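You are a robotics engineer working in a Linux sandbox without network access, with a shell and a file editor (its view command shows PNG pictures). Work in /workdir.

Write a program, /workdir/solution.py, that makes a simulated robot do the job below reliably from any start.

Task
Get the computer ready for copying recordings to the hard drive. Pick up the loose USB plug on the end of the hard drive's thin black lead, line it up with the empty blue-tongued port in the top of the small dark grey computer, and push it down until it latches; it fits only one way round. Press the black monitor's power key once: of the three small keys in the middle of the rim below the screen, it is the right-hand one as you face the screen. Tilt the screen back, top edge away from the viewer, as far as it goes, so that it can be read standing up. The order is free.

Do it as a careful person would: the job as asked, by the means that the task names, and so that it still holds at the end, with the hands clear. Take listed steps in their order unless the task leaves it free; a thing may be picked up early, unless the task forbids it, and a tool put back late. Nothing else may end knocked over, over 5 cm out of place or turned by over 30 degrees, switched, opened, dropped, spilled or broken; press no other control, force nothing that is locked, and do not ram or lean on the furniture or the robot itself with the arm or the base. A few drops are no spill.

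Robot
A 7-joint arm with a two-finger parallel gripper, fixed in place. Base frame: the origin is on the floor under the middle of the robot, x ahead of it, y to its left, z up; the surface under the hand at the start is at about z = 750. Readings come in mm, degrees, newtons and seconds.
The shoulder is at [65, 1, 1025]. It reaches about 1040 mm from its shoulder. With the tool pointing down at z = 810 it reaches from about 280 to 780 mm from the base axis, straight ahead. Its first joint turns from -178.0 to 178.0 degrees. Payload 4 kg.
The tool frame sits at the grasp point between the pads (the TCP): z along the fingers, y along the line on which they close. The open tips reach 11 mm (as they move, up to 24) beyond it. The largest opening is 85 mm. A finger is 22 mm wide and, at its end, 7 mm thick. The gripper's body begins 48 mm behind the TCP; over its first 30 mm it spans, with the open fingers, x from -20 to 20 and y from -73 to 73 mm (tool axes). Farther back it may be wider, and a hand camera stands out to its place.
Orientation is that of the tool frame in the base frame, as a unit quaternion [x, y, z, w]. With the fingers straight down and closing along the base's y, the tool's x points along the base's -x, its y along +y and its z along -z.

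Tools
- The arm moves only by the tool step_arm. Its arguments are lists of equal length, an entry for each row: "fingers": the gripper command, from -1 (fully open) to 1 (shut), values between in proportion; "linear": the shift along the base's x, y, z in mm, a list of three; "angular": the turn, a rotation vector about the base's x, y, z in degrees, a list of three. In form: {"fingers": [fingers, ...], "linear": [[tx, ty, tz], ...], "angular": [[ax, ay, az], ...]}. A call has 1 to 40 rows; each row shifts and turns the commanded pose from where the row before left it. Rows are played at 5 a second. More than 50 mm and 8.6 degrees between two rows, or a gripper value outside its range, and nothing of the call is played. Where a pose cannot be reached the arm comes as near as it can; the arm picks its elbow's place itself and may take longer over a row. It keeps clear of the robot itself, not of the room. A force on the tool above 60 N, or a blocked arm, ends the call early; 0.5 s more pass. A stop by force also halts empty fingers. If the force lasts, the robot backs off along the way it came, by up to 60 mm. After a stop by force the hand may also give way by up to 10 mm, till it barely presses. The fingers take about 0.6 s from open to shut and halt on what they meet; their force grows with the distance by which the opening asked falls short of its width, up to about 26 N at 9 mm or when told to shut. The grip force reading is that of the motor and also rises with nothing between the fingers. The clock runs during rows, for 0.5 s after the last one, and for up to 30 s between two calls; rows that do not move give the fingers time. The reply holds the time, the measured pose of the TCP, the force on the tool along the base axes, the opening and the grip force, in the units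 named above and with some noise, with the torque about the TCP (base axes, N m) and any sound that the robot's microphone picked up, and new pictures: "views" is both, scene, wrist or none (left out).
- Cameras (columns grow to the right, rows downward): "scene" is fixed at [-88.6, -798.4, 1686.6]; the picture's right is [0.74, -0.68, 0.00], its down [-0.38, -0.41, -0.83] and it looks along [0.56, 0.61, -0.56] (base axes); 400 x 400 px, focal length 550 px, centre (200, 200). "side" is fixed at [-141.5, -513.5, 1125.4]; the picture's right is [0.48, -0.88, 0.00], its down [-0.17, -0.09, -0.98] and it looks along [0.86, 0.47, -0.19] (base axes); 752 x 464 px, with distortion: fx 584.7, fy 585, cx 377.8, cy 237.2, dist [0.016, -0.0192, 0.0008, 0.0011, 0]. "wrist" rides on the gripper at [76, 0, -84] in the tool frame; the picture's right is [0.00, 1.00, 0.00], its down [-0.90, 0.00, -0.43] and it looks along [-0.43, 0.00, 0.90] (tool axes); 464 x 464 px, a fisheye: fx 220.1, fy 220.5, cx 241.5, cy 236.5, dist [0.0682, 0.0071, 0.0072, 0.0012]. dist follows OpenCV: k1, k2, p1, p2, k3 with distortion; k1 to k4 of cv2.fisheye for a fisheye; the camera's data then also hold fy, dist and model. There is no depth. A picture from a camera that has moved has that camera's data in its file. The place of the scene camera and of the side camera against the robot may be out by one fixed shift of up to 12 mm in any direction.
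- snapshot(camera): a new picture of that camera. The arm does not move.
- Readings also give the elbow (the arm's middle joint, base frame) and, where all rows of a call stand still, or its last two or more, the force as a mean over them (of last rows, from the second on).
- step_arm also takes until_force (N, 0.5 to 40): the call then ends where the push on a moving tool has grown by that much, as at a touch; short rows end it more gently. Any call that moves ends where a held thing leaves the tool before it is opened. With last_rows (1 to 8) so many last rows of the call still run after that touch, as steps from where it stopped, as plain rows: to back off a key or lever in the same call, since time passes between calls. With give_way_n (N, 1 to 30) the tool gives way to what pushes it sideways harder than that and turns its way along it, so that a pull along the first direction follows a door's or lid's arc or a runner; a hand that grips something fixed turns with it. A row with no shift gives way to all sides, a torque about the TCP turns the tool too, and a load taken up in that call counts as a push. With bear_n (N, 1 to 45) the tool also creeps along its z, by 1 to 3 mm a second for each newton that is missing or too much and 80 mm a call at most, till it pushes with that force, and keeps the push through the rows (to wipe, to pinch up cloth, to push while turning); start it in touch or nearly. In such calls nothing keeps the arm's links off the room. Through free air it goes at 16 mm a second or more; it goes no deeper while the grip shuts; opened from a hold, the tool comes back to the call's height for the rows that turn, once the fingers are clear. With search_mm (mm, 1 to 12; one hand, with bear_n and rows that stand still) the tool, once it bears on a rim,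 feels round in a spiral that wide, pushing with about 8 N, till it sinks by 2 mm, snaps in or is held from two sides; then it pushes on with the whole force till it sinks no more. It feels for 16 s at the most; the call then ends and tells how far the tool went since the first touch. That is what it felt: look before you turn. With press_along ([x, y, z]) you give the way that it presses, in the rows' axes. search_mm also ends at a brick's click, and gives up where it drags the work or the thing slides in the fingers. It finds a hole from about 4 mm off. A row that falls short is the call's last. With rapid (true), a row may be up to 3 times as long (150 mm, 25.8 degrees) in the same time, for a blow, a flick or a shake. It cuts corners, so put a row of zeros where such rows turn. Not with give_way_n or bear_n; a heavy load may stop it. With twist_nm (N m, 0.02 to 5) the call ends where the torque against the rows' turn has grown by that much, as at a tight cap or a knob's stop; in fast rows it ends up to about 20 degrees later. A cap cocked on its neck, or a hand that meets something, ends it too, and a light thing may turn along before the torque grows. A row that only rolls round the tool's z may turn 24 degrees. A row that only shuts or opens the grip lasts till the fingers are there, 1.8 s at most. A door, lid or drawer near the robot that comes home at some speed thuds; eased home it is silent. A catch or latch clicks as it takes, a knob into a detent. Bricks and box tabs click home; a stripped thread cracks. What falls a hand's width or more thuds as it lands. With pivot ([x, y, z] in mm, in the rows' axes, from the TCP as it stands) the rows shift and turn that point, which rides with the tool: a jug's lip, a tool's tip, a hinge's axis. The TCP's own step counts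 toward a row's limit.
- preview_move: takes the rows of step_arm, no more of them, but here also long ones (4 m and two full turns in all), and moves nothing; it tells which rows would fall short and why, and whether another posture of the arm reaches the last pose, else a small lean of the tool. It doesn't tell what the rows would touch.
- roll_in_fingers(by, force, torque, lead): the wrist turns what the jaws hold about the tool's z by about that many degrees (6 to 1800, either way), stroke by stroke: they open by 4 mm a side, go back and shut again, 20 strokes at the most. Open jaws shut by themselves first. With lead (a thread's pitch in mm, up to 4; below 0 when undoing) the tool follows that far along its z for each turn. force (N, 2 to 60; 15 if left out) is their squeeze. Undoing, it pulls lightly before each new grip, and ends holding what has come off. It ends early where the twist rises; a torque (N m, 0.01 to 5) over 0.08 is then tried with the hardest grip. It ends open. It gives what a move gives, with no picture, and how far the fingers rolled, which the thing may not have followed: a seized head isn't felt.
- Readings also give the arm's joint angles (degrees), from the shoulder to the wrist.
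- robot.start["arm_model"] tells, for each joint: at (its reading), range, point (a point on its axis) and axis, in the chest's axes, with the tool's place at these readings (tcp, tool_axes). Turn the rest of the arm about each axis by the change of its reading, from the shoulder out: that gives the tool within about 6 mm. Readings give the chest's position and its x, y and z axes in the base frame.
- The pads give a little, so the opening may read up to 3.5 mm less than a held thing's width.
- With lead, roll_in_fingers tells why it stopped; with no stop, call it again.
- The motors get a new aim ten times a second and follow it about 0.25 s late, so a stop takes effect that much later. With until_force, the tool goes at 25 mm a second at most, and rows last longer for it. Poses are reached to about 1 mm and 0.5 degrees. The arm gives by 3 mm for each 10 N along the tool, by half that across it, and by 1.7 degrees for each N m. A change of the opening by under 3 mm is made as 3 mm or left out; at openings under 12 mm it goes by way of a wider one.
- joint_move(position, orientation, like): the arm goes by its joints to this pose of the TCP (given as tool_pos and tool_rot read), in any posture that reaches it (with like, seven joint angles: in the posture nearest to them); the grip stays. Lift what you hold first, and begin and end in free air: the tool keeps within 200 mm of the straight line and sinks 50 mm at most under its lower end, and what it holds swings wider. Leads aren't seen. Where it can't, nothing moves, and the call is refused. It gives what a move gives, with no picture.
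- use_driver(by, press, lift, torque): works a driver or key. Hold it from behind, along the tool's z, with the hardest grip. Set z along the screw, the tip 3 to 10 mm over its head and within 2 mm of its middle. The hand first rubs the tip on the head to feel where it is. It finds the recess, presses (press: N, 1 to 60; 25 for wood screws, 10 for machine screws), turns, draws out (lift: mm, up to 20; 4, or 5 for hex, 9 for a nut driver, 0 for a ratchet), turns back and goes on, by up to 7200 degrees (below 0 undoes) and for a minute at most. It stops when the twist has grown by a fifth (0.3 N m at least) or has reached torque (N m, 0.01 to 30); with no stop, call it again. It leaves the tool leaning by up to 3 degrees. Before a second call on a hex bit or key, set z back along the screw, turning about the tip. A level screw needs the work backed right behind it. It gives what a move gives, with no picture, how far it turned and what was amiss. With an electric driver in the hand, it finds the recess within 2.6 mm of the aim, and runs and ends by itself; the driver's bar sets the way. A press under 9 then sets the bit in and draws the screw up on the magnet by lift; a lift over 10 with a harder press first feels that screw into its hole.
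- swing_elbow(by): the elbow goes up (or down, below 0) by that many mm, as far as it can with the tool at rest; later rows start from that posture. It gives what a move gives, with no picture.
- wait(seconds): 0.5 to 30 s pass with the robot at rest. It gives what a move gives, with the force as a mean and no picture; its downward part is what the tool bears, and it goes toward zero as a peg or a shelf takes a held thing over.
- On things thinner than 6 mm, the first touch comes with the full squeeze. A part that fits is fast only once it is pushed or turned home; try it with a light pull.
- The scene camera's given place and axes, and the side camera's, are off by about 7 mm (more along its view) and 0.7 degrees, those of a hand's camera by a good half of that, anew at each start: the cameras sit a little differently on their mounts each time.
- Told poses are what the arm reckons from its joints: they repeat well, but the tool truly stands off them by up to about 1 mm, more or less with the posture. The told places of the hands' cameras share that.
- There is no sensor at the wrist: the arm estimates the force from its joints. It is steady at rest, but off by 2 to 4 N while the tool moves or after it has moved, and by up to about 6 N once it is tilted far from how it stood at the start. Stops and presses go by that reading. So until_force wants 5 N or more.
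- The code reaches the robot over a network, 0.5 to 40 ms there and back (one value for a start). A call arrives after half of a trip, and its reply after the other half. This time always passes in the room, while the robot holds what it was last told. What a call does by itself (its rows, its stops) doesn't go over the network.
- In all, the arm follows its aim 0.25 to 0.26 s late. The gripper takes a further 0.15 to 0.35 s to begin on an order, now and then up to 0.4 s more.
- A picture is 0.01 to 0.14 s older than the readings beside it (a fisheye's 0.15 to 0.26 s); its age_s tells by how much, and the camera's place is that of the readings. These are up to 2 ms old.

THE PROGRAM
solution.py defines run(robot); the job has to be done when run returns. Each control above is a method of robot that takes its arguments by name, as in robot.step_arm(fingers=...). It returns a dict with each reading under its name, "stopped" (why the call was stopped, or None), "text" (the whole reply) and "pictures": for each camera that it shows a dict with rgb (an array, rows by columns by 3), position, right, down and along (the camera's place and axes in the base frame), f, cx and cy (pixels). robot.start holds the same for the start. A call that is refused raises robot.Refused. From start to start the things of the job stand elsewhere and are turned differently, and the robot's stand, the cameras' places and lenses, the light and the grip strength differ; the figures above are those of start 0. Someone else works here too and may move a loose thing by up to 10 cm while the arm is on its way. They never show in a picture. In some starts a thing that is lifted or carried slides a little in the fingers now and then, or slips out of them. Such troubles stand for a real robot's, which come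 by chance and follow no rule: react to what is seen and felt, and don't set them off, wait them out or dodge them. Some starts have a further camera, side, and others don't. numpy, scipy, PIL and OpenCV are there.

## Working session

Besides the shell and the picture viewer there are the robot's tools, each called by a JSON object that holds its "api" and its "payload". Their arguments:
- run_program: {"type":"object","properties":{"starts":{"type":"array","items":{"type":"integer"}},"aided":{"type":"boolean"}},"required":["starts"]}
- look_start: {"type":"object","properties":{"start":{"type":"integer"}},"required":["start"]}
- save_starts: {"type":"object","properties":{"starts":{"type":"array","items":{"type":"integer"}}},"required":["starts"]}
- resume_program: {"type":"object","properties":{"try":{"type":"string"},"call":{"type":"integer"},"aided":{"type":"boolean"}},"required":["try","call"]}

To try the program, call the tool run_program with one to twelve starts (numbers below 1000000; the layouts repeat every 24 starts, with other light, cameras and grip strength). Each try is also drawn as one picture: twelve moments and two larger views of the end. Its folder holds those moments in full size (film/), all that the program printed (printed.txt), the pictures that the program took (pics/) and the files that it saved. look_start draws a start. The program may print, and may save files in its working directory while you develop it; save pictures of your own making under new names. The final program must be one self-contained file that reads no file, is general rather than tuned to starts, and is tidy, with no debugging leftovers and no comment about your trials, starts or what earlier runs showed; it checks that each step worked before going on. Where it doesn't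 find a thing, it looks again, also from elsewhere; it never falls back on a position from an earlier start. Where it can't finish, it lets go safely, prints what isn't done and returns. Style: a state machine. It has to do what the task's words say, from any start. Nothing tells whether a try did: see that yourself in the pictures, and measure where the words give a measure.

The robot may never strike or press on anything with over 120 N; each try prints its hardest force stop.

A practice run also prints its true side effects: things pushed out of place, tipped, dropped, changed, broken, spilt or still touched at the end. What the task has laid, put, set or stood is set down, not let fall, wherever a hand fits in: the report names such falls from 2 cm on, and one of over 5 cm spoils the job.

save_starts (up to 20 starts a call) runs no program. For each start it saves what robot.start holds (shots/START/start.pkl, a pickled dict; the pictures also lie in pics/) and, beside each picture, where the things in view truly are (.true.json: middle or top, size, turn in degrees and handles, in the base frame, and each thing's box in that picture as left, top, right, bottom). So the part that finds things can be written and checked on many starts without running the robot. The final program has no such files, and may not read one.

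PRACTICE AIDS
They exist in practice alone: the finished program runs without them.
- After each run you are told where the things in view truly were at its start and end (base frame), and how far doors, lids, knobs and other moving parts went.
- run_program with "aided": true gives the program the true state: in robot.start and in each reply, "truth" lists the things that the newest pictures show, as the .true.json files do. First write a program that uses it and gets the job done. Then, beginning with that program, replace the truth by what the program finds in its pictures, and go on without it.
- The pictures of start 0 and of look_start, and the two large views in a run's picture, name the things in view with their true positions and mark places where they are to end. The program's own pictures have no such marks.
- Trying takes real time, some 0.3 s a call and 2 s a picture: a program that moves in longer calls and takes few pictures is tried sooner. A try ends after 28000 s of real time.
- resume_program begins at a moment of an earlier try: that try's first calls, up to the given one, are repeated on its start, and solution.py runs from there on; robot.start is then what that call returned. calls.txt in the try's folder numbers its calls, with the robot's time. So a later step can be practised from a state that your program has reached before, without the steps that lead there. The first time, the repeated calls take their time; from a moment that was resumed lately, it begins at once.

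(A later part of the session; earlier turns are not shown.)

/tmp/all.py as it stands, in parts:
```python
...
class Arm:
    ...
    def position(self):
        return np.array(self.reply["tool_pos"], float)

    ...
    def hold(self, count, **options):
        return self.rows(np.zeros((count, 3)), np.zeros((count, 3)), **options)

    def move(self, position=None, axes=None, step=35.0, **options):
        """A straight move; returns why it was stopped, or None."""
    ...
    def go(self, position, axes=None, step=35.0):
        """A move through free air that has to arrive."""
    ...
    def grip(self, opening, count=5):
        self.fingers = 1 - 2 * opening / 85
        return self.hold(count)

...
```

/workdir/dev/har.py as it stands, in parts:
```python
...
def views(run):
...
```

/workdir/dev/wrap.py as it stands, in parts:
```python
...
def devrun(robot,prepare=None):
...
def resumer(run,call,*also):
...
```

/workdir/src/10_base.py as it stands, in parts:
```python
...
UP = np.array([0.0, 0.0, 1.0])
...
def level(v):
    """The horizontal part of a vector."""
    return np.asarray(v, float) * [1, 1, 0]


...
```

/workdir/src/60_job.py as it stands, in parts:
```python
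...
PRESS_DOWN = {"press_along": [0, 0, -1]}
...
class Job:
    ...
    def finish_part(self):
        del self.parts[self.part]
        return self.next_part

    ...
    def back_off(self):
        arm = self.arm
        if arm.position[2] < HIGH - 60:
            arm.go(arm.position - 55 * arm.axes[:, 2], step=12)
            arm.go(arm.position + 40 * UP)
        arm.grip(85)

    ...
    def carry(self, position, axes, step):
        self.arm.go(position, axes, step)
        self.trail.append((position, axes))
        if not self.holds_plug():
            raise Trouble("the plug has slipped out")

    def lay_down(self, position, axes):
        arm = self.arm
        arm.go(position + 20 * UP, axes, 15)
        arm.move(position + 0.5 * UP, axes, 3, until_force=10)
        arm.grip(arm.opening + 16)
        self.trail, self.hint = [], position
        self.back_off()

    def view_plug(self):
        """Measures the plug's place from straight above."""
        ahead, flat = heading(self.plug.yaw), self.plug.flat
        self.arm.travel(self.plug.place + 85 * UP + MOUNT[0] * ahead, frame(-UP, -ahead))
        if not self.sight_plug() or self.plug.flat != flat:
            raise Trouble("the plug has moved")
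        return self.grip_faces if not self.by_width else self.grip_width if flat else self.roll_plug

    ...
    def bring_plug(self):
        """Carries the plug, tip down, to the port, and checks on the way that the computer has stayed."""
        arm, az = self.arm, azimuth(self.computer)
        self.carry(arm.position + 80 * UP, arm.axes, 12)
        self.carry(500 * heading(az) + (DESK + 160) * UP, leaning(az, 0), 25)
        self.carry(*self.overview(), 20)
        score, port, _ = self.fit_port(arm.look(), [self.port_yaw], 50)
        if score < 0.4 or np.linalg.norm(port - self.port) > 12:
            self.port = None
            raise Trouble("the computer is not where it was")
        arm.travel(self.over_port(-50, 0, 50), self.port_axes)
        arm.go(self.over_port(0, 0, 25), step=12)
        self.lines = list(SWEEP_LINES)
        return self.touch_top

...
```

```bash
cd /workdir; ls runs | tail -30; ls dev
```

```text
061_start221
061_start225
061_start227
061_start230
061_start237
062_start210
062_start212
062_start221
063_start210
064_start210
065_start210
066_start210
067_start210
068_start210
069_start210
070_start210
071_start242
071_start243
071_start249
071_start252
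071_start255
071_start256
071_start257
071_start258
071_start261
071_start262
071_start263
071_start282
072_start261
073_start261
__pycache__
build.py
cal.py
cal2.py
cal3.pkl
cal3.py
chk.sh
core.py
crop.py
exp008.py
exp013.py
exp021.py
exp022.py
exp033.py
exp_carry.py
fake.py
final_061.py
geo.py
grip.py
grip2.py
grip3.py
har.py
ins.sh
keyexp.py
kin.py
ks.py
kt.sh
labelviews.pkl
lamps.py
lg.sh
lib.py
mont.py
nd.sh
ov.py
p1.py
p2.py
pl.sh
pm.py
sol_dev.py
st.sh
summ.py
t1.py
t10.py
t11.py
t12.py
t13.py
t14.py
t15.py
t2.py
t20.py
t21.py
t22.py
t23.py
t24.py
t25.py
t26.py
t3.py
t30.py
t31.py
t32.py
t4.py
t5.py
t6.py
t7.py
t8.py
t9.py
unused.py
vm.py
wc.py
wrap.py
```

```bash
cd /workdir && cat runs/073_start261/log.txt | cut -c1-220 | head -60; cat dev/crop.py; cat dev/vm.py; cat dev/har.py
```

```text
== bring_plug call 0
1 step_ 144.0 [489.7, 136.5, 809.8] F [0.4, -0.8, 0.4] o 14.8 35.0 q [22, 37, 6, 104, -5, 39, -109]   PIC
  # TRUE  144.0 [489.7 136.5 809.8] [ 0.4 -0.8  0.4] 14.8 (array([-6.8, -1.5, 19.8]), 91, 174.0) lean 0
2 step_ 145.4 [490.2, 136.3, 851.8] F [1.2, -0.7, -1.1] o 14.8 35.0 q [22, 32, 7, 102, -5, 46, -110]   PIC
  # TRUE  145.4 [490.2 136.3 851.8] [ 1.2 -0.7 -1.1] 14.8 (array([-7. , -0.9, 19.8]), 91, 174.0) lean 0
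3 step_ 146.5 [490.4, 128.2, 859.9] F [0.0, -0.7, -0.3] o 14.8 34.7 q [18, 31, 2, 102, -1, 46, -94]   PIC
  # TRUE  146.5 [490.4 128.2 859.9] [ 0.  -0.7 -0.3] 14.8 (array([-6.8, -0.8, 19.9]), 91, -169.0) lean 1
4 step_ 147.7 [491.6, 119.5, 870.4] F [0.7, -1.8, 0.4] o 14.8 34.5 q [14, 30, -2, 101, 2, 48, -78]   PIC
  # TRUE  147.7 [491.6 119.5 870.4] [ 0.7 -1.8  0.4] 14.8 (array([-6.1, -0.4, 19.4]), 91, -151.0) lean 0
5 step_ 148.8 [491.1, 111.5, 880.8] F [0.5, 0.2, -0.7] o 14.8 34.7 q [10, 29, -7, 101, 5, 50, -62]   PIC
  # TRUE  148.8 [491.1 111.5 880.8] [ 0.5  0.2 -0.7] 14.8 (array([-6.2, -0.5, 19.8]), 91, -133.0) lean 0
6 step_ 150.0 [491.8, 103.2, 891.1] F [0.7, 0.1, -0.6] o 15.6 0.5 q [4, 29, -13, 100, 8, 52, -46]   PIC
  # TRUE  150.0 [491.8 103.2 891.1] [ 0.7  0.1 -0.6] 15.6 (array([-6.4,  0.1, 21.1]), 114, -114.0) lean 0
7 step_ 151.1 [492.1, 94.8, 900.4] F [1.2, -0.9, -0.6] o 15.2 34.6 q [0, 28, -18, 100, 11, 53, -30]   PIC
  # TRUE  151.1 [492.1  94.8 900.4] [ 1.2 -0.9 -0.6] 15.2 (array([-8.3, -0.2, 23.3]), 140, -97.0) lean 0
8 step_ 152.2 [492.3, 86.7, 910.0] F [0.0, -0.6, -0.3] o 15.2 34.7 q [-4, 28, -22, 98, 13, 56, -13]   PIC
  # TRUE  152.2 [492.3  86.7 910. ] [ 0.  -0.6 -0.3] 15.2 (array([-8.3,  0.2, 23.1]), 141, -79.0) lean 0
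9 step_ 153.5 [538.6, 95.0, 929.6] F [-1.0, -0.4, 0.5] o 15.2 34.9 q [-4, 27, -22, 96, 14, 51, -13]   PIC
  # TRUE  153.5 [538.6  95.  929.6] [-1.  -0.4  0.5] 15.2 (array([-7.8,  0.1, 22.8]), 133, -80.0) lean 8
10 step_ 154.7 [583.6, 102.9, 949.5] F [-0.1, -0.9, -0.4] o 15.2 34.2 q [-3, 27, -21, 95, 15, 45, -14]   PIC
  # TRUE  154.7 [583.6 102.9 949.5] [-0.1 -0.9 -0.4] 15.2 (array([-7.2,  0.7, 22.4]), 125, -80.0) lean 16
11 step_ 155.8 [628.5, 110.9, 969.8] F [1.1, 0.1, 0.2] o 15.2 34.7 q [-2, 27, -20, 93, 16, 39, -15]   PIC
  # TRUE  155.8 [628.5 110.9 969.8] [1.1 0.1 0.2] 15.2 (array([-8.1,  0.2, 22.4]), 117, -80.0) lean 24
12 step_ 157.0 [675.0, 118.6, 990.5] F [2.4, -1.3, 2.2] o 15.2 35.5 q [-1, 28, -18, 91, 19, 31, -16]   PIC
  # TRUE  157.0 [675.  118.6 990.5] [ 2.4 -1.3  2.2] 15.2 (array([-7.3,  0.6, 23.1]), 109, -80.0) lean 32
13 step_ 158.1 [720.9, 127.3, 1010.4] F [-0.5, -0.2, -0.2] o 15.2 34.5 q [1, 29, -15, 90, 21, 23, -19]   PIC
  # TRUE  158.1 [ 720.9  127.3 1010.4] [-0.5 -0.2 -0.2] 15.2 (array([-7.4,  0.9, 23. ]), 101, -81.0) lean 40
14 step_ 159.3 [765.8, 134.9, 1030.1] F [-0.8, -0.5, 2.5] o 15.2 35.0 q [4, 31, -10, 88, 24, 14, -21]   PIC
  # TRUE  159.3 [ 765.8  134.9 1030.1] [-0.8 -0.5  2.5] 15.2 (array([-7.5,  1.2, 23.2]), 93, -81.0) lean 48
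15 step_ 160.4 [765.8, 134.8, 1030.0] F [0.3, -0.2, 1.9] o 15.2 34.8 q [5, 31, -9, 88, 24, 14, -22]   PIC
  # plug [778.0, 136.0, 1009.0] [1004.0, 1015.0] in tool [-7.5  0.9 23.1]
  # drive [711.0, -54.0, 758.0] -115.0
  # find_port 0.58 [836.7 189.6 880. ] 265.0
16 joint 163.5 [798.5, 262.8, 984.2] F [0.2, -1.0, 2.5] o 15.2 34.2 q [18, 44, -4, 96, -6, -30, -6]   
17 joint 166.4 [766.6, 196.2, 960.2] F [0.1, 0.5, 1.3] o 15.2 34.3 q [30, 57, 2, 104, -36, -73, 10]   
18 step_ 168.0 [817.0, 191.8, 934.8] F [1.8, -0.8, 1.7] o 15.2 34.5 q [28, 62, 3, 94, -34, -68, 11]   
== touch_top call 18
19 step_ 169.1 [826.5, 191.7, 924.1] F [0.9, -0.8, 1.6] o 14.8 34.8 q [28, 64, 3, 92, -34, -68, 11]   
20 step_ 176.4 [826.4, 192.3, 902.2] F [1.6, 0.0, 3.1] o 14.8 34.6 q [27, 66, 2, 91, -34, -70, 11] stopped in row 34: the force on the tool changed by as much as was asked; the commanded pose now lies on the row's line, 
  # nudge [ 9.9  1.  -7.8] [0.6 0.9 1.5] 
!! touch_top the plug has shifted in the fingers
== stop call 20
END ['the plug is not latched in its port', 'the power key is not pressed', 'the screen is not tilted back']
# crop.py RUN tagfilter first last : crops round the true plug
import sys; sys.path.insert(0,'/workdir/dev')
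from har import *; from mont import *
V=views(sys.argv[1]); ims=[];names=[]
idx=[int(x) for x in sys.argv[2:]]
for i in idx:
    v=V[i]; p=np.array(v.T['hard drive plug']['centre']); u,w=np.rint(v.project(p)).astype(int); r=36
    im=np.pad(v.rgb,((r,r),(r,r),(0,0)))[w:w+2*r,u:u+2*r,::-1]
    ims.append(gamma(im,.75)); names.append(f'{i} {v.tag} {np.linalg.norm(v.position-p):.0f}')
mont(ims,4,'/workdir/view/a.png',4,names)
import sys; sys.path.insert(0,'/workdir/dev')
from har import *; from mont import *
# vm.py run first last cols scale [crop x0 x1 y0 y1]
vs=views(sys.argv[1])[int(sys.argv[2]):int(sys.argv[3])]
c=[int(x) for x in sys.argv[6:10]] or [0,464,0,464]
mont([gamma(v.rgb[c[2]:c[3],c[0]:c[1],::-1],.65) for v in vs],int(sys.argv[4]),'/workdir/view/a.png',float(sys.argv[5]),[v.tag for v in vs])
"""Dev harness: logs every call, records views."""
import sys,pickle,os; sys.path.insert(0,'/workdir/dev')
import numpy as np
SKIP=('time','tool_pos','tool_rot','contact_force','ft_torque','opening','finger_force','joint angles','elbow','chest position','chest axes',"joints allow a turn about the tool's z of",'mean force')
def LOG(*a):
    with open('log.txt','a') as f: print(*a,file=f)
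class Spy:
    def __init__(s,r): s.r=r; s.start=r.start; s.Refused=r.Refused; s.n=0; s.last=r.start; s.T={t['name']:t for t in r.start.get('truth',[])}
    def __getattr__(s,k):
        f=getattr(s.r,k)
        def g(**a):
            l=f(**a)
            if k=='preview_move': return l
            s.n+=1
            for t in l.get('truth',[]): s.T[t['name']]=t
            if 'tool_pos' in l:
                s.last=l
                ex=[x for x in l['text'].split('\n') if x.split(':')[0] not in SKIP and 'picture' not in x]
                LOG(s.n,k[:5],l['time'],l['tool_pos'],'F',l['contact_force'],'o',l['opening'],l['finger_force'],'q',[round(x) for x in l['joint angles']],l['stopped'] or '',ex or '','PIC' if l.get('pictures') else '')
            return l
        return g
def keep(v,tag,spy=None):
    with open('views.pkl','ab') as f: pickle.dump((tag,v.rgb,v.focal,v.centre,v.dist,v.position,v.axes,dict(spy.T) if spy else {},v.tcp,v.tool),f)
    return v
def views(run):
    import core; out=[]
    with open(f'/workdir/runs/{run}/views.pkl','rb') as f:
        while True:
            try: t=pickle.load(f)
            except EOFError: return out
            v=core.View.__new__(core.View); v.tag,v.rgb,v.focal,v.centre,v.dist,v.position,v.axes,v.T=t[:8]; out.append(v)
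            v.picture=dict(rgb=v.rgb,f=v.focal[0],fy=v.focal[1],cx=v.centre[0]+.5,cy=v.centre[1]+.5,dist=v.dist)
            if len(t)>8: v.tcp,v.tool=t[8:]; continue
            if os.path.exists(f'/workdir/runs/{run}/mount.pkl'):
                m=pickle.load(open(f'/workdir/runs/{run}/mount.pkl','rb')); v.tool=v.axes@m[1].T; v.tcp=v.position-v.tool@m[0]; v.mount=m

DATA=[f'033_start{s}' for s in (96,100,101,105,108,113,114,116,118,143)]
def truth_of(run):
    import geo; return geo.truth(int(run.split('start')[1])%24)
```

```bash
cd /workdir && grep -n -A40 '!! touch_top' runs/071_start261/log.txt | cut -c1-200 | head -60; ls runs/071_start261 runs/071_start261/film; python3 - <<'E'
import sys; sys.path.insert(0,'dev')
from har import *
for i,v in enumerate(views('071_start261')[:26]):
    t=v.T.get('hard drive plug'); print(i,v.tag,t and (t['centre'],t.get('tilt'),t['yaw']))
E
```

```text
124:!! touch_top the plug has shifted in the fingers
125-== recover call 73
126-74 step_ 173.3 [826.8, 192.3, 923.9] F [0.5, -1.2, -0.9] o 14.8 33.8 q [27, 64, 3, 92, -33, -68, 11]   
127-75 step_ 174.1 [827.4, 191.3, 925.8] F [0.9, -1.1, 0.1] o 14.8 34.9 q [27, 64, 3, 92, -33, -68, 11]   
128-76 joint 176.9 [841.6, 216.3, 974.4] F [0.7, -1.9, 1.4] o 14.8 34.7 q [18, 47, 1, 90, -14, -27, 3]   
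129-77 joint 179.6 [765.3, 134.3, 1030.7] F [1.1, 0.3, 1.1] o 14.8 34.9 q [11, 30, 0, 88, 4, 13, -4]   
130-78 step_ 180.4 [766.3, 135.1, 1028.9] F [0.7, 0.2, 2.5] o 14.8 34.5 q [11, 30, 0, 88, 4, 13, -4]   
131-79 step_ 184.1 [492.1, 87.4, 909.6] F [1.2, -0.6, -0.9] o 14.8 34.8 q [10, 26, -3, 99, 2, 55, -3]   
132-80 step_ 188.2 [491.4, 138.0, 853.3] F [1.0, 0.0, 1.3] o 14.8 35.0 q [34, 34, 24, 102, -17, 48, -98]   
133-81 step_ 189.6 [492.0, 138.5, 797.5] F [1.8, 0.9, 8.3] o 14.8 35.2 q [32, 39, 21, 106, -21, 38, -96]   
134-82 step_ 190.3 [492.9, 138.1, 796.3] F [0.9, 1.7, 11.0] o 14.8 35.1 q [32, 39, 21, 105, -21, 39, -95]   
135-83 step_ 191.0 [492.9, 138.0, 796.1] F [1.7, 2.5, 15.2] o 14.8 34.9 q [31, 39, 21, 105, -21, 39, -95]   
136-84 step_ 192.8 [492.6, 138.5, 791.3] F [-0.3, 0.3, 4.5] o 14.8 34.7 q [32, 40, 21, 105, -21, 38, -95] stopped in row 6: the force on the tool changed by as much as was asked; the commanded pose no
137-85 step_ 195.5 [492.3, 138.6, 792.2] F [0.1, -0.9, 0.0] o 30.8 0.0 q [32, 40, 21, 105, -21, 38, -95]   
138-86 step_ 197.1 [492.8, 138.2, 845.6] F [0.4, -1.0, 1.3] o 30.8 0.0 q [34, 34, 24, 103, -18, 46, -98]   
139-87 step_ 197.8 [491.3, 138.1, 846.6] F [1.0, -1.5, 0.7] o 30.8 0.0 q [34, 34, 24, 103, -18, 46, -98]   
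140-88 step_ 198.7 [491.5, 138.4, 887.2] F [0.1, -1.5, 0.6] o 30.8 0.0 q [35, 30, 25, 100, -16, 52, -100]   
141-89 step_ 200.8 [491.5, 138.4, 886.8] F [-0.1, -1.5, 0.3] o 85.2 0.1 q [35, 30, 25, 100, -16, 52, -100]   
142-90 step_ 202.4 [491.4, 138.4, 886.8] F [-0.2, -1.5, 0.3] o 85.2 0.1 q [35, 30, 25, 100, -16, 52, -100]   
143-91 step_ 203.9 [491.0, 138.3, 942.5] F [1.0, -1.7, -1.3] o 85.2 0.1 q [36, 26, 27, 96, -13, 61, -102]   
144-92 step_ 204.8 [490.7, 138.2, 982.1] F [-0.7, -1.4, -0.4] o 85.2 0.0 q [37, 23, 28, 91, -11, 68, -103]   
145-93 step_ 206.4 [490.9, 138.1, 982.0] F [-0.7, -1.5, -0.5] o 85.2 0.0 q [37, 23, 28, 91, -11, 68, -103]   
146-== next_part call 93
147-== find_port call 93
148-== seek_plug call 93
149-94 joint 209.6 [476.7, 118.4, 936.4] F [-0.1, -0.9, -0.6] o 85.2 0.0 q [29, 17, 16, 110, -5, 44, -54]   
150-95 joint 212.7 [445.4, 124.8, 914.1] F [0.7, -1.4, 0.3] o 85.2 0.1 q [19, 11, 1, 127, 2, 20, -5]   
151-96 step_ 213.8 [445.4, 124.6, 913.8] F [0.6, -1.5, 0.3] o 85.2 0.0 q [19, 11, 1, 127, 2, 20, -5]   PIC
152-  # plug [462.0, 133.0, 771.0] [749.0, 794.0] in tool [-35.7  -3.5 139.5]
153-  # drive [723.0, -30.0, 758.0] -141.0
154-  # find_plug 1.21 [563.6 298.4 750. ] 196 flat
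155-97 joint 218.1 [525.6, 279.1, 864.8] F [0.3, -2.4, -0.3] o 85.2 0.0 q [31, 32, -1, 105, 5, 24, -9]   
156-98 step_ 219.2 [525.5, 278.6, 865.2] F [0.7, -2.7, -0.2] o 85.2 0.1 q [31, 32, -1, 105, 5, 24, -8]   PIC
157-  # plug [462.0, 133.0, 771.0] [749.0, 794.0] in tool [-148.8   99.2   45.9]
158-  # find_plug 1.0 [548.8 310.5 750. ] 98 flat
159-  # find_plug 0.97 [555.4 281.  750. ] 116 flat
160-99 joint 224.2 [436.4, 39.7, 915.1] F [-0.3, -1.1, 0.4] o 85.2 0.1 q [7, 9, 2, 129, -1, 22, 0]   
161-100 step_ 225.3 [436.9, 40.2, 915.0] F [-0.4, -1.0, 0.4] o 85.2 0.0 q [8, 9, 2, 129, 0, 23, 0]   PIC
162-  # plug [462.0, 133.0, 771.0] [749.0, 794.0] in tool [-16.3 -90.  147. ]
163-  # drive [723.0, -30.0, 758.0] -141.0
164-  # find_plug 1.11 [692.6  26.2 750. ] 28 edge
runs/071_start261:
calls.txt
film
film.png
log.txt
pics
printed.txt
solution.py
states.pkl
views.pkl

runs/071_start261/film:
00_0s.png
01_59s.png
02_97s.png
03_157s.png
04_230s.png
05_362s.png
06_505s.png
07_742s.png
08_872s.png
09_1080s.png
10_1263s.png
11_1477s.png
0 survey ([442.0, -209.0, 757.0], 90, 33.0)
1 survey ([442.0, -209.0, 757.0], 90, 33.0)
2 survey ([442.0, -209.0, 757.0], 90, 33.0)
3 survey ([442.0, -209.0, 757.0], 90, 33.0)
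4 find_port ([442.0, -209.0, 757.0], 90, 33.0)
5 find_port ([442.0, -209.0, 757.0], 90, 33.0)
6 seek_plug ([442.0, -209.0, 757.0], 90, 33.0)
7 seek_plug ([442.0, -209.0, 757.0], 90, 33.0)
8 choose_spot ([442.0, -209.0, 757.0], 90, 33.0)
9 shift_plug ([442.0, -209.0, 757.0], 90, 33.0)
10 shift_plug ([498.0, 142.0, 758.0], 90, 175.0)
11 check_lie ([498.0, 142.0, 758.0], 90, 175.0)
12 view_plug ([498.0, 142.0, 758.0], 90, 175.0)
13 bring_plug ([778.0, 137.0, 1009.0], 110, -80.0)
14 seek_plug ([462.0, 133.0, 771.0], 137, -70.0)
15 seek_plug ([462.0, 133.0, 771.0], 137, -70.0)
16 seek_plug ([462.0, 133.0, 771.0], 137, -70.0)
17 seek_plug ([462.0, 133.0, 771.0], 137, -70.0)
18 seek_plug ([462.0, 133.0, 771.0], 137, -70.0)
19 seek_plug ([462.0, 133.0, 771.0], 137, -70.0)
20 seek_plug ([462.0, 133.0, 771.0], 137, -70.0)
21 seek_plug ([462.0, 133.0, 771.0], 137, -70.0)
22 seek_plug ([462.0, 133.0, 771.0], 137, -70.0)
23 seek_plug ([462.0, 133.0, 771.0], 137, -70.0)
24 seek_plug ([462.0, 133.0, 771.0], 137, -70.0)
25 seek_plug ([462.0, 133.0, 771.0], 137, -70.0)
```

```bash
cd /workdir && for f in runs/0[3-7]*/log.txt; do awk -v F=$f '/ o [0-9.]+ [0-9.]+ q/{for(i=1;i<=NF;i++) if($i=="o"){o=$(i+1);g=$(i+2)}; if(o>5&&o<19&&g<8&&pg>25&&po<19){print F,state,$1,$3,"o",po,"->",o,"grip",pg,"->",g}; po=o;pg=g} /^==/{state=$2}' $f; done | head -40
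```

```text
runs/073_start261/log.txt bring_plug 6 150.0 o 14.8 -> 15.6 grip 34.7 -> 0.5
```

```bash
cd /workdir && python3 dev/crop.py 071_start261 14 15 16 17 && python3 dev/vm.py 073_start261 3 9 3 1.2 90 390 100 400 && cp view/a.png view/b.png && python3 dev/crop.py 071_start261 14 15 16 17
```

```text
(no output)
```

View /workdir/view/a.png

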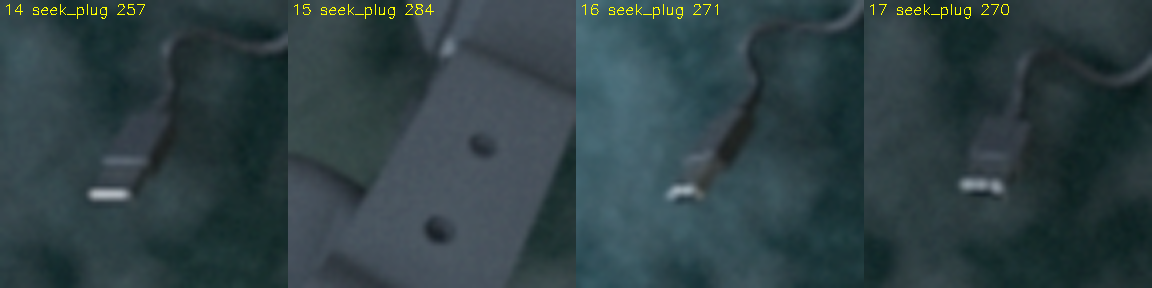

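View /workdir/view/b.png

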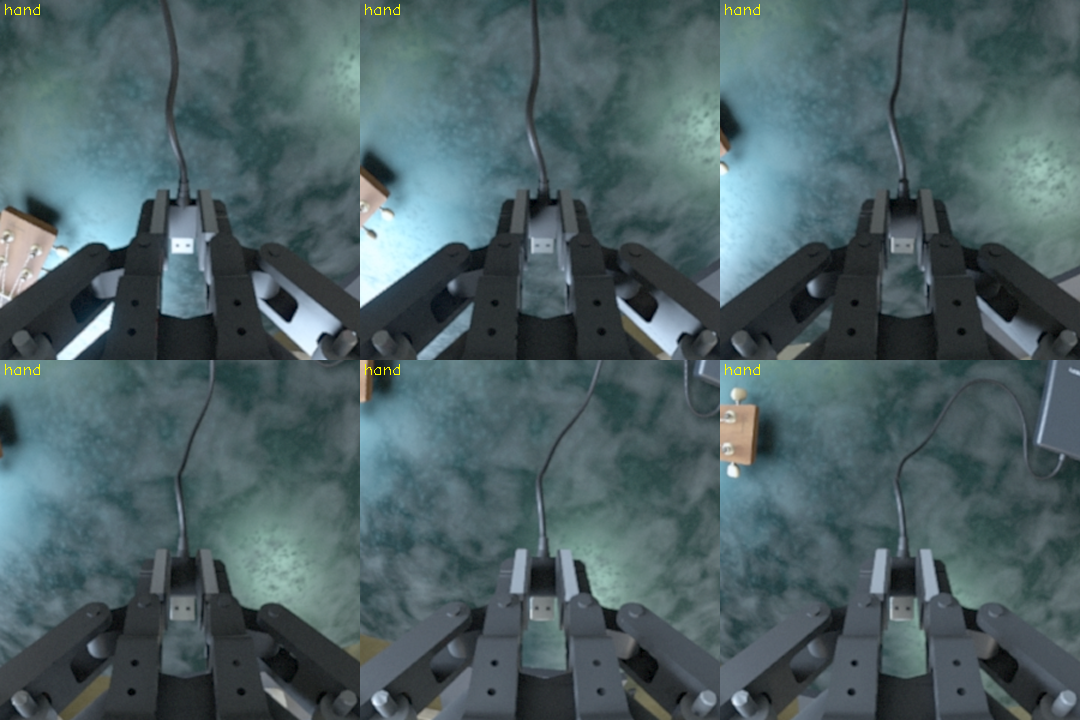

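```bash
cd /workdir
python3 - <<'E'
import re
p='/workdir/src/60_job.py'; s=open(p).read()
old=s[s.index("    def lay_down(self"):s.index("    def view_plug(self")]
new='''    def lay_down(self, position, axes):
        """Sets the plug down; one that has turned in the fingers is pressed level before they open."""
        arm = self.arm
        arm.go(position + 35 * UP, axes, 15)
        arm.move(position + 0.5 * UP, axes, 3, until_force=10)
        for _ in range(4):
            if arm.position[2] > position[2] + 3:
                arm.hold(8, bear_n=25, **PRESS_DOWN)
        arm.grip(arm.opening + 16)
        self.trail, self.hint = [], position
        self.back_off()

'''
s=s.replace(old,new)
s=s.replace("if score < 0.4 or np.linalg.norm(port - self.port) > 12:","if score < 0.25 or np.linalg.norm(port - self.port) > 12:")
open(p,'w').write(s)
E
cat > solution.py <<'E'
import sys; sys.path.insert(0,'/workdir/dev')
from wrap import *
def prep(job):
    first=resumer('071_start261',73)(job)
    job.finish_part=lambda: None
    job.finish_part.__name__='done'
    job.parts[job.part][1]=3
    return first
def run(robot): devrun(robot,prep)
E
grep -n 'find_port' runs/071_start2*/log.txt | awk -F'find_port' '{print $1,$2}' | grep -v == | cut -c1-80 | head -50; sed -n '/^def find_port/,/^def find_lamp/p' src/30_tops.py
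```

```text
runs/071_start242/log.txt:28:  #   0.63 [994.1  90.1 880. ] 81.0
runs/071_start242/log.txt:29:  #   0.88 [820.5 167.4 880. ] 262.0
runs/071_start242/log.txt:36:  #   0.96 [823.  166.9 880. ] 262.0
runs/071_start242/log.txt:126:  #   0.63 [820.4 166.9 880. ] 262.0
runs/071_start243/log.txt:28:  #   0.55 [980.6  71.7 880. ] 82.0
runs/071_start243/log.txt:29:  #   0.83 [815.  145.5 880. ] 262.0
runs/071_start243/log.txt:36:  #   0.95 [817.5 145.  880. ] 262.0
runs/071_start243/log.txt:134:  #   0.59 [814.9 144.4 880. ] 263.0
runs/071_start249/log.txt:28:  #   0.61 [1006.2  113.8  880. ] 98.0
runs/071_start249/log.txt:29:  #   0.86 [817.9 138.9 880. ] 278.0
runs/071_start249/log.txt:36:  #   0.93 [818.4 140.6 880. ] 278.0
runs/071_start249/log.txt:128:  #   0.67 [817.7 139.3 880. ] 278.0
runs/071_start252/log.txt:27:  #   0.44 [ 736.7 -552.6  880. ] 58.0
runs/071_start252/log.txt:28:  #   0.82 [ 624.2 -420.9  880. ] 238.0
runs/071_start252/log.txt:35:  #   0.93 [ 626.2 -422.   880. ] 238.0
runs/071_start252/log.txt:125:  #   0.43 [ 624.  -421.2  880. ] 238.0
runs/071_start255/log.txt:27:  #   0.61 [1000.2   31.5  880. ] 80.0
runs/071_start255/log.txt:28:  #   0.83 [828.7 112.6 880. ] 260.0
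runs/071_start255/log.txt:35:  #   0.93 [830.4 111.3 880. ] 260.0
runs/071_start255/log.txt:133:  #   0.51 [828.3 111.8 880. ] 260.0
runs/071_start256/log.txt:27:  #   0.57 [993.2  29.1 880. ] 77.0
runs/071_start256/log.txt:28:  #   0.86 [834.9 117.5 880. ] 257.0
runs/071_start256/log.txt:35:  #   0.94 [836.5 117.3 880. ] 257.0
runs/071_start256/log.txt:126:  #   0.64 [835.1 117.2 880. ] 257.0
runs/071_start257/log.txt:28:  #   0.58 [1014.    98.6  880. ] 105.0
runs/071_start257/log.txt:29:  #   0.86 [824.1  99.9 880. ] 285.0
runs/071_start257/log.txt:36:  #   0.95 [826.3  99.1 880. ] 285.0
runs/071_start257/log.txt:119:  #   0.57 [824.3 100.4 880. ] 285.0
runs/071_start258/log.txt:28:  #   0.62 [923.7 304.4 880. ] 88.0
runs/071_start258/log.txt:29:  #   0.84 [742.5 361.5 880. ] 268.0
runs/071_start258/log.txt:36:  #   0.95 [744.3 361.5 880. ] 268.0
runs/071_start258/log.txt:117:  #   0.53 [742.5 361.4 880. ] 268.0
runs/071_start261/log.txt:28:  #   0.6 [1014.2  124.   880. ] 85.0
runs/071_start261/log.txt:29:  #   0.88 [836.2 190.5 880. ] 265.0
runs/071_start261/log.txt:36:  #   0.93 [838.7 190.1 880. ] 265.0
runs/071_start261/log.txt:116:  #   0.62 [836.6 189.7 880. ] 265.0
runs/071_start262/log.txt:28:  #   0.64 [891.2 100.  880. ] 92.0
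runs/071_start262/log.txt:29:  #   0.89 [706.5 143.9 880. ] 272.0
runs/071_start262/log.txt:36:  #   0.94 [707.4 143.4 880. ] 272.0
runs/071_start262/log.txt:117:  #   0.58 [705.7 143.8 880. ] 272.0
runs/071_start263/log.txt:27:  #   0.61 [ 741.4 -674.6  880. ] 39.0
runs/071_start263/log.txt:28:  #   0.86 [ 665.7 -500.5  880. ] 219.0
runs/071_start263/log.txt:35:  #   0.94 [ 665.8 -501.1  880. ] 219.0
runs/071_start263/log.txt:114:  #   0.62 [ 665.2 -500.7  880. ] 219.0
runs/071_start282/log.txt:28:  #   0.49 [913.6 303.9 880. ] 88.0
runs/071_start282/log.txt:29:  #   0.75 [741.3 361.2 880. ] 268.0
runs/071_start282/log.txt:36:  #   0.93 [743.9 360.7 880. ] 268.0
runs/071_start282/log.txt:125:  #   0.37 [741.4 360.8 880. ] 268.0
runs/071_start282/log.txt:151:  #   0.8 [741.6 361.  880. ] 268.0
runs/071_start282/log.txt:152:  #   0.57 [922.7 303.5 880. ] 448.0
def find_port(view, port, yaws, reach, marks=TOP_MARKS, step=1.0):
    """The best match of the marks near `port`: its score, the port's middle and the computer's yaw."""
    return max((find_marks(view, marks, port, heading(yaw), heading(yaw + 90), reach, step) + (yaw,)
                for yaw in yaws), key=lambda found: found[0])


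KEY_HEIGHT, LAMP_HEIGHT = DESK + 70, DESK + 75


def find_lamp(view, near, yaw, reach):
```

{"api": "resume_program", "payload": {"try": "071_start261", "call": 73, "aided": true}}

```text
start 261: the program ran to its end; ended at 482 s after 182 calls; force stops 0; side effects: none; picture: runs/074_start261/film.png
truly, at the start (base frame, mm): hard drive plug middle [442.0, -209.0, 757.0], turned 33.0 degrees; small computer middle [905.0, 158.0, 815.0], turned -95.0 degrees; monitor screen middle [636.0, -384.0, 962.0], turned to 0.0 degrees (shut -15.0, open 4.0); hard drive lead middle [540.0, -77.0, 753.0]; spruce ukulele e string tuning peg middle [548.0, 289.0, 765.0], turned to 0.0 degrees (shut 0.0, open 360.0); external hard drive middle [690.0, -75.0, 758.0], turned -90.0 degrees; spruce ukulele a string tuning peg middle [548.0, 323.0, 774.0], turned to 0.0 degrees (shut 0.0, open 360.0)
truly, at the end (base frame, mm): hard drive plug middle [471.0, 120.0, 756.0], turned -46.0 degrees; small computer middle [905.0, 158.0, 815.0], turned -95.0 degrees; monitor power key middle [624.0, -397.0, 818.0], slid to -0.0 (shut 0.0, open 1.0); monitor screen middle [635.0, -384.0, 961.0], turned to 1.7 degrees (shut -15.0, open 4.0); mahogany ukulele g string tuning peg middle [445.0, -399.0, 776.0], turned to -0.0 degrees (shut 0.0, open 360.0); mahogany ukulele a string tuning peg middle [521.0, -436.0, 776.0], turned to -0.0 degrees (shut 0.0, open 360.0); tuner display middle [516.0, -345.0, 800.0], turned to -0.0 degrees (shut -150.0, open 150.0); nail clipper lever middle [437.0, -443.0, 768.0], turned to -0.0 degrees (shut 0.0, open 28.0); mahogany ukulele c string tuning peg middle [460.0, -368.0, 768.0], turned to -0.0 degrees (shut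 0.0, open 360.0); mahogany ukulele e string tuning peg middle [536.0, -405.0, 767.0], turned to -0.0 degrees (shut 0.0, open 360.0); clip tuner middle [513.0, -354.0, 774.0], turned -26.0 degrees; nail clipper middle [436.0, -437.0, 756.0], turned -80.0 degrees; monitor dimmer key middle [602.0, -360.0, 818.0], slid to -0.0 (shut 0.0, open 1.0); monitor brighter key middle [613.0, -378.0, 818.0], slid to -0.0 (shut 0.0, open 1.0); red-dot string sleeve middle [440.0, -503.0, 752.0], its own corners [[434.0, -451.0, 752.0], [387.0, -516.0, 752.0], [446.0, -556.0, 752.0], [493.0, -489.0, 752.0]], 100% lying open; medium white string offcut middle [422.0, -347.0, 752.0]
truly, parts that move: monitor screen turns from -15 (shut) to 4 (open) degrees: 0 at the start, 0 to 1.7 on the way, 1.7 at the end; spruce ukulele e string tuning peg turns from 0 (shut) to 360 (open) degrees: 0 at the start, 0 to 0 on the way, 0 at the end; spruce ukulele a string tuning peg turns from 0 (shut) to 360 (open) degrees: 0 at the start, 0 to 0 on the way, 0 at the end; capo lever turns from 0 (shut) to -24 (open) degrees: 0 at the start, 0 to 0 on the way, 0 at the end; spruce ukulele e string slides from 0 (shut) to 3 (open) mm: 0 at the start, 0 to 0 on the way, 0 at the end; spruce ukulele c string slides from 0 (shut) to 3 (open) mm: 0 at the start, 0 to 0 on the way, 0 at the end; tuner display turns from -150 (shut) to 150 (open) degrees: -0 at the start, -0 to -0 on the way, -0 at the end; pliers handle turns from 0 (shut) to 62 (open) degrees: -0 at the start, -0 to -0 on the way, -0 at the end
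bed_plug the plug does not sit square in the fingers
touch_top the plug has shifted in the fingers
END ['the plug is not latched in its port', 'the power key is not pressed', 'the screen is not tilted back']
```

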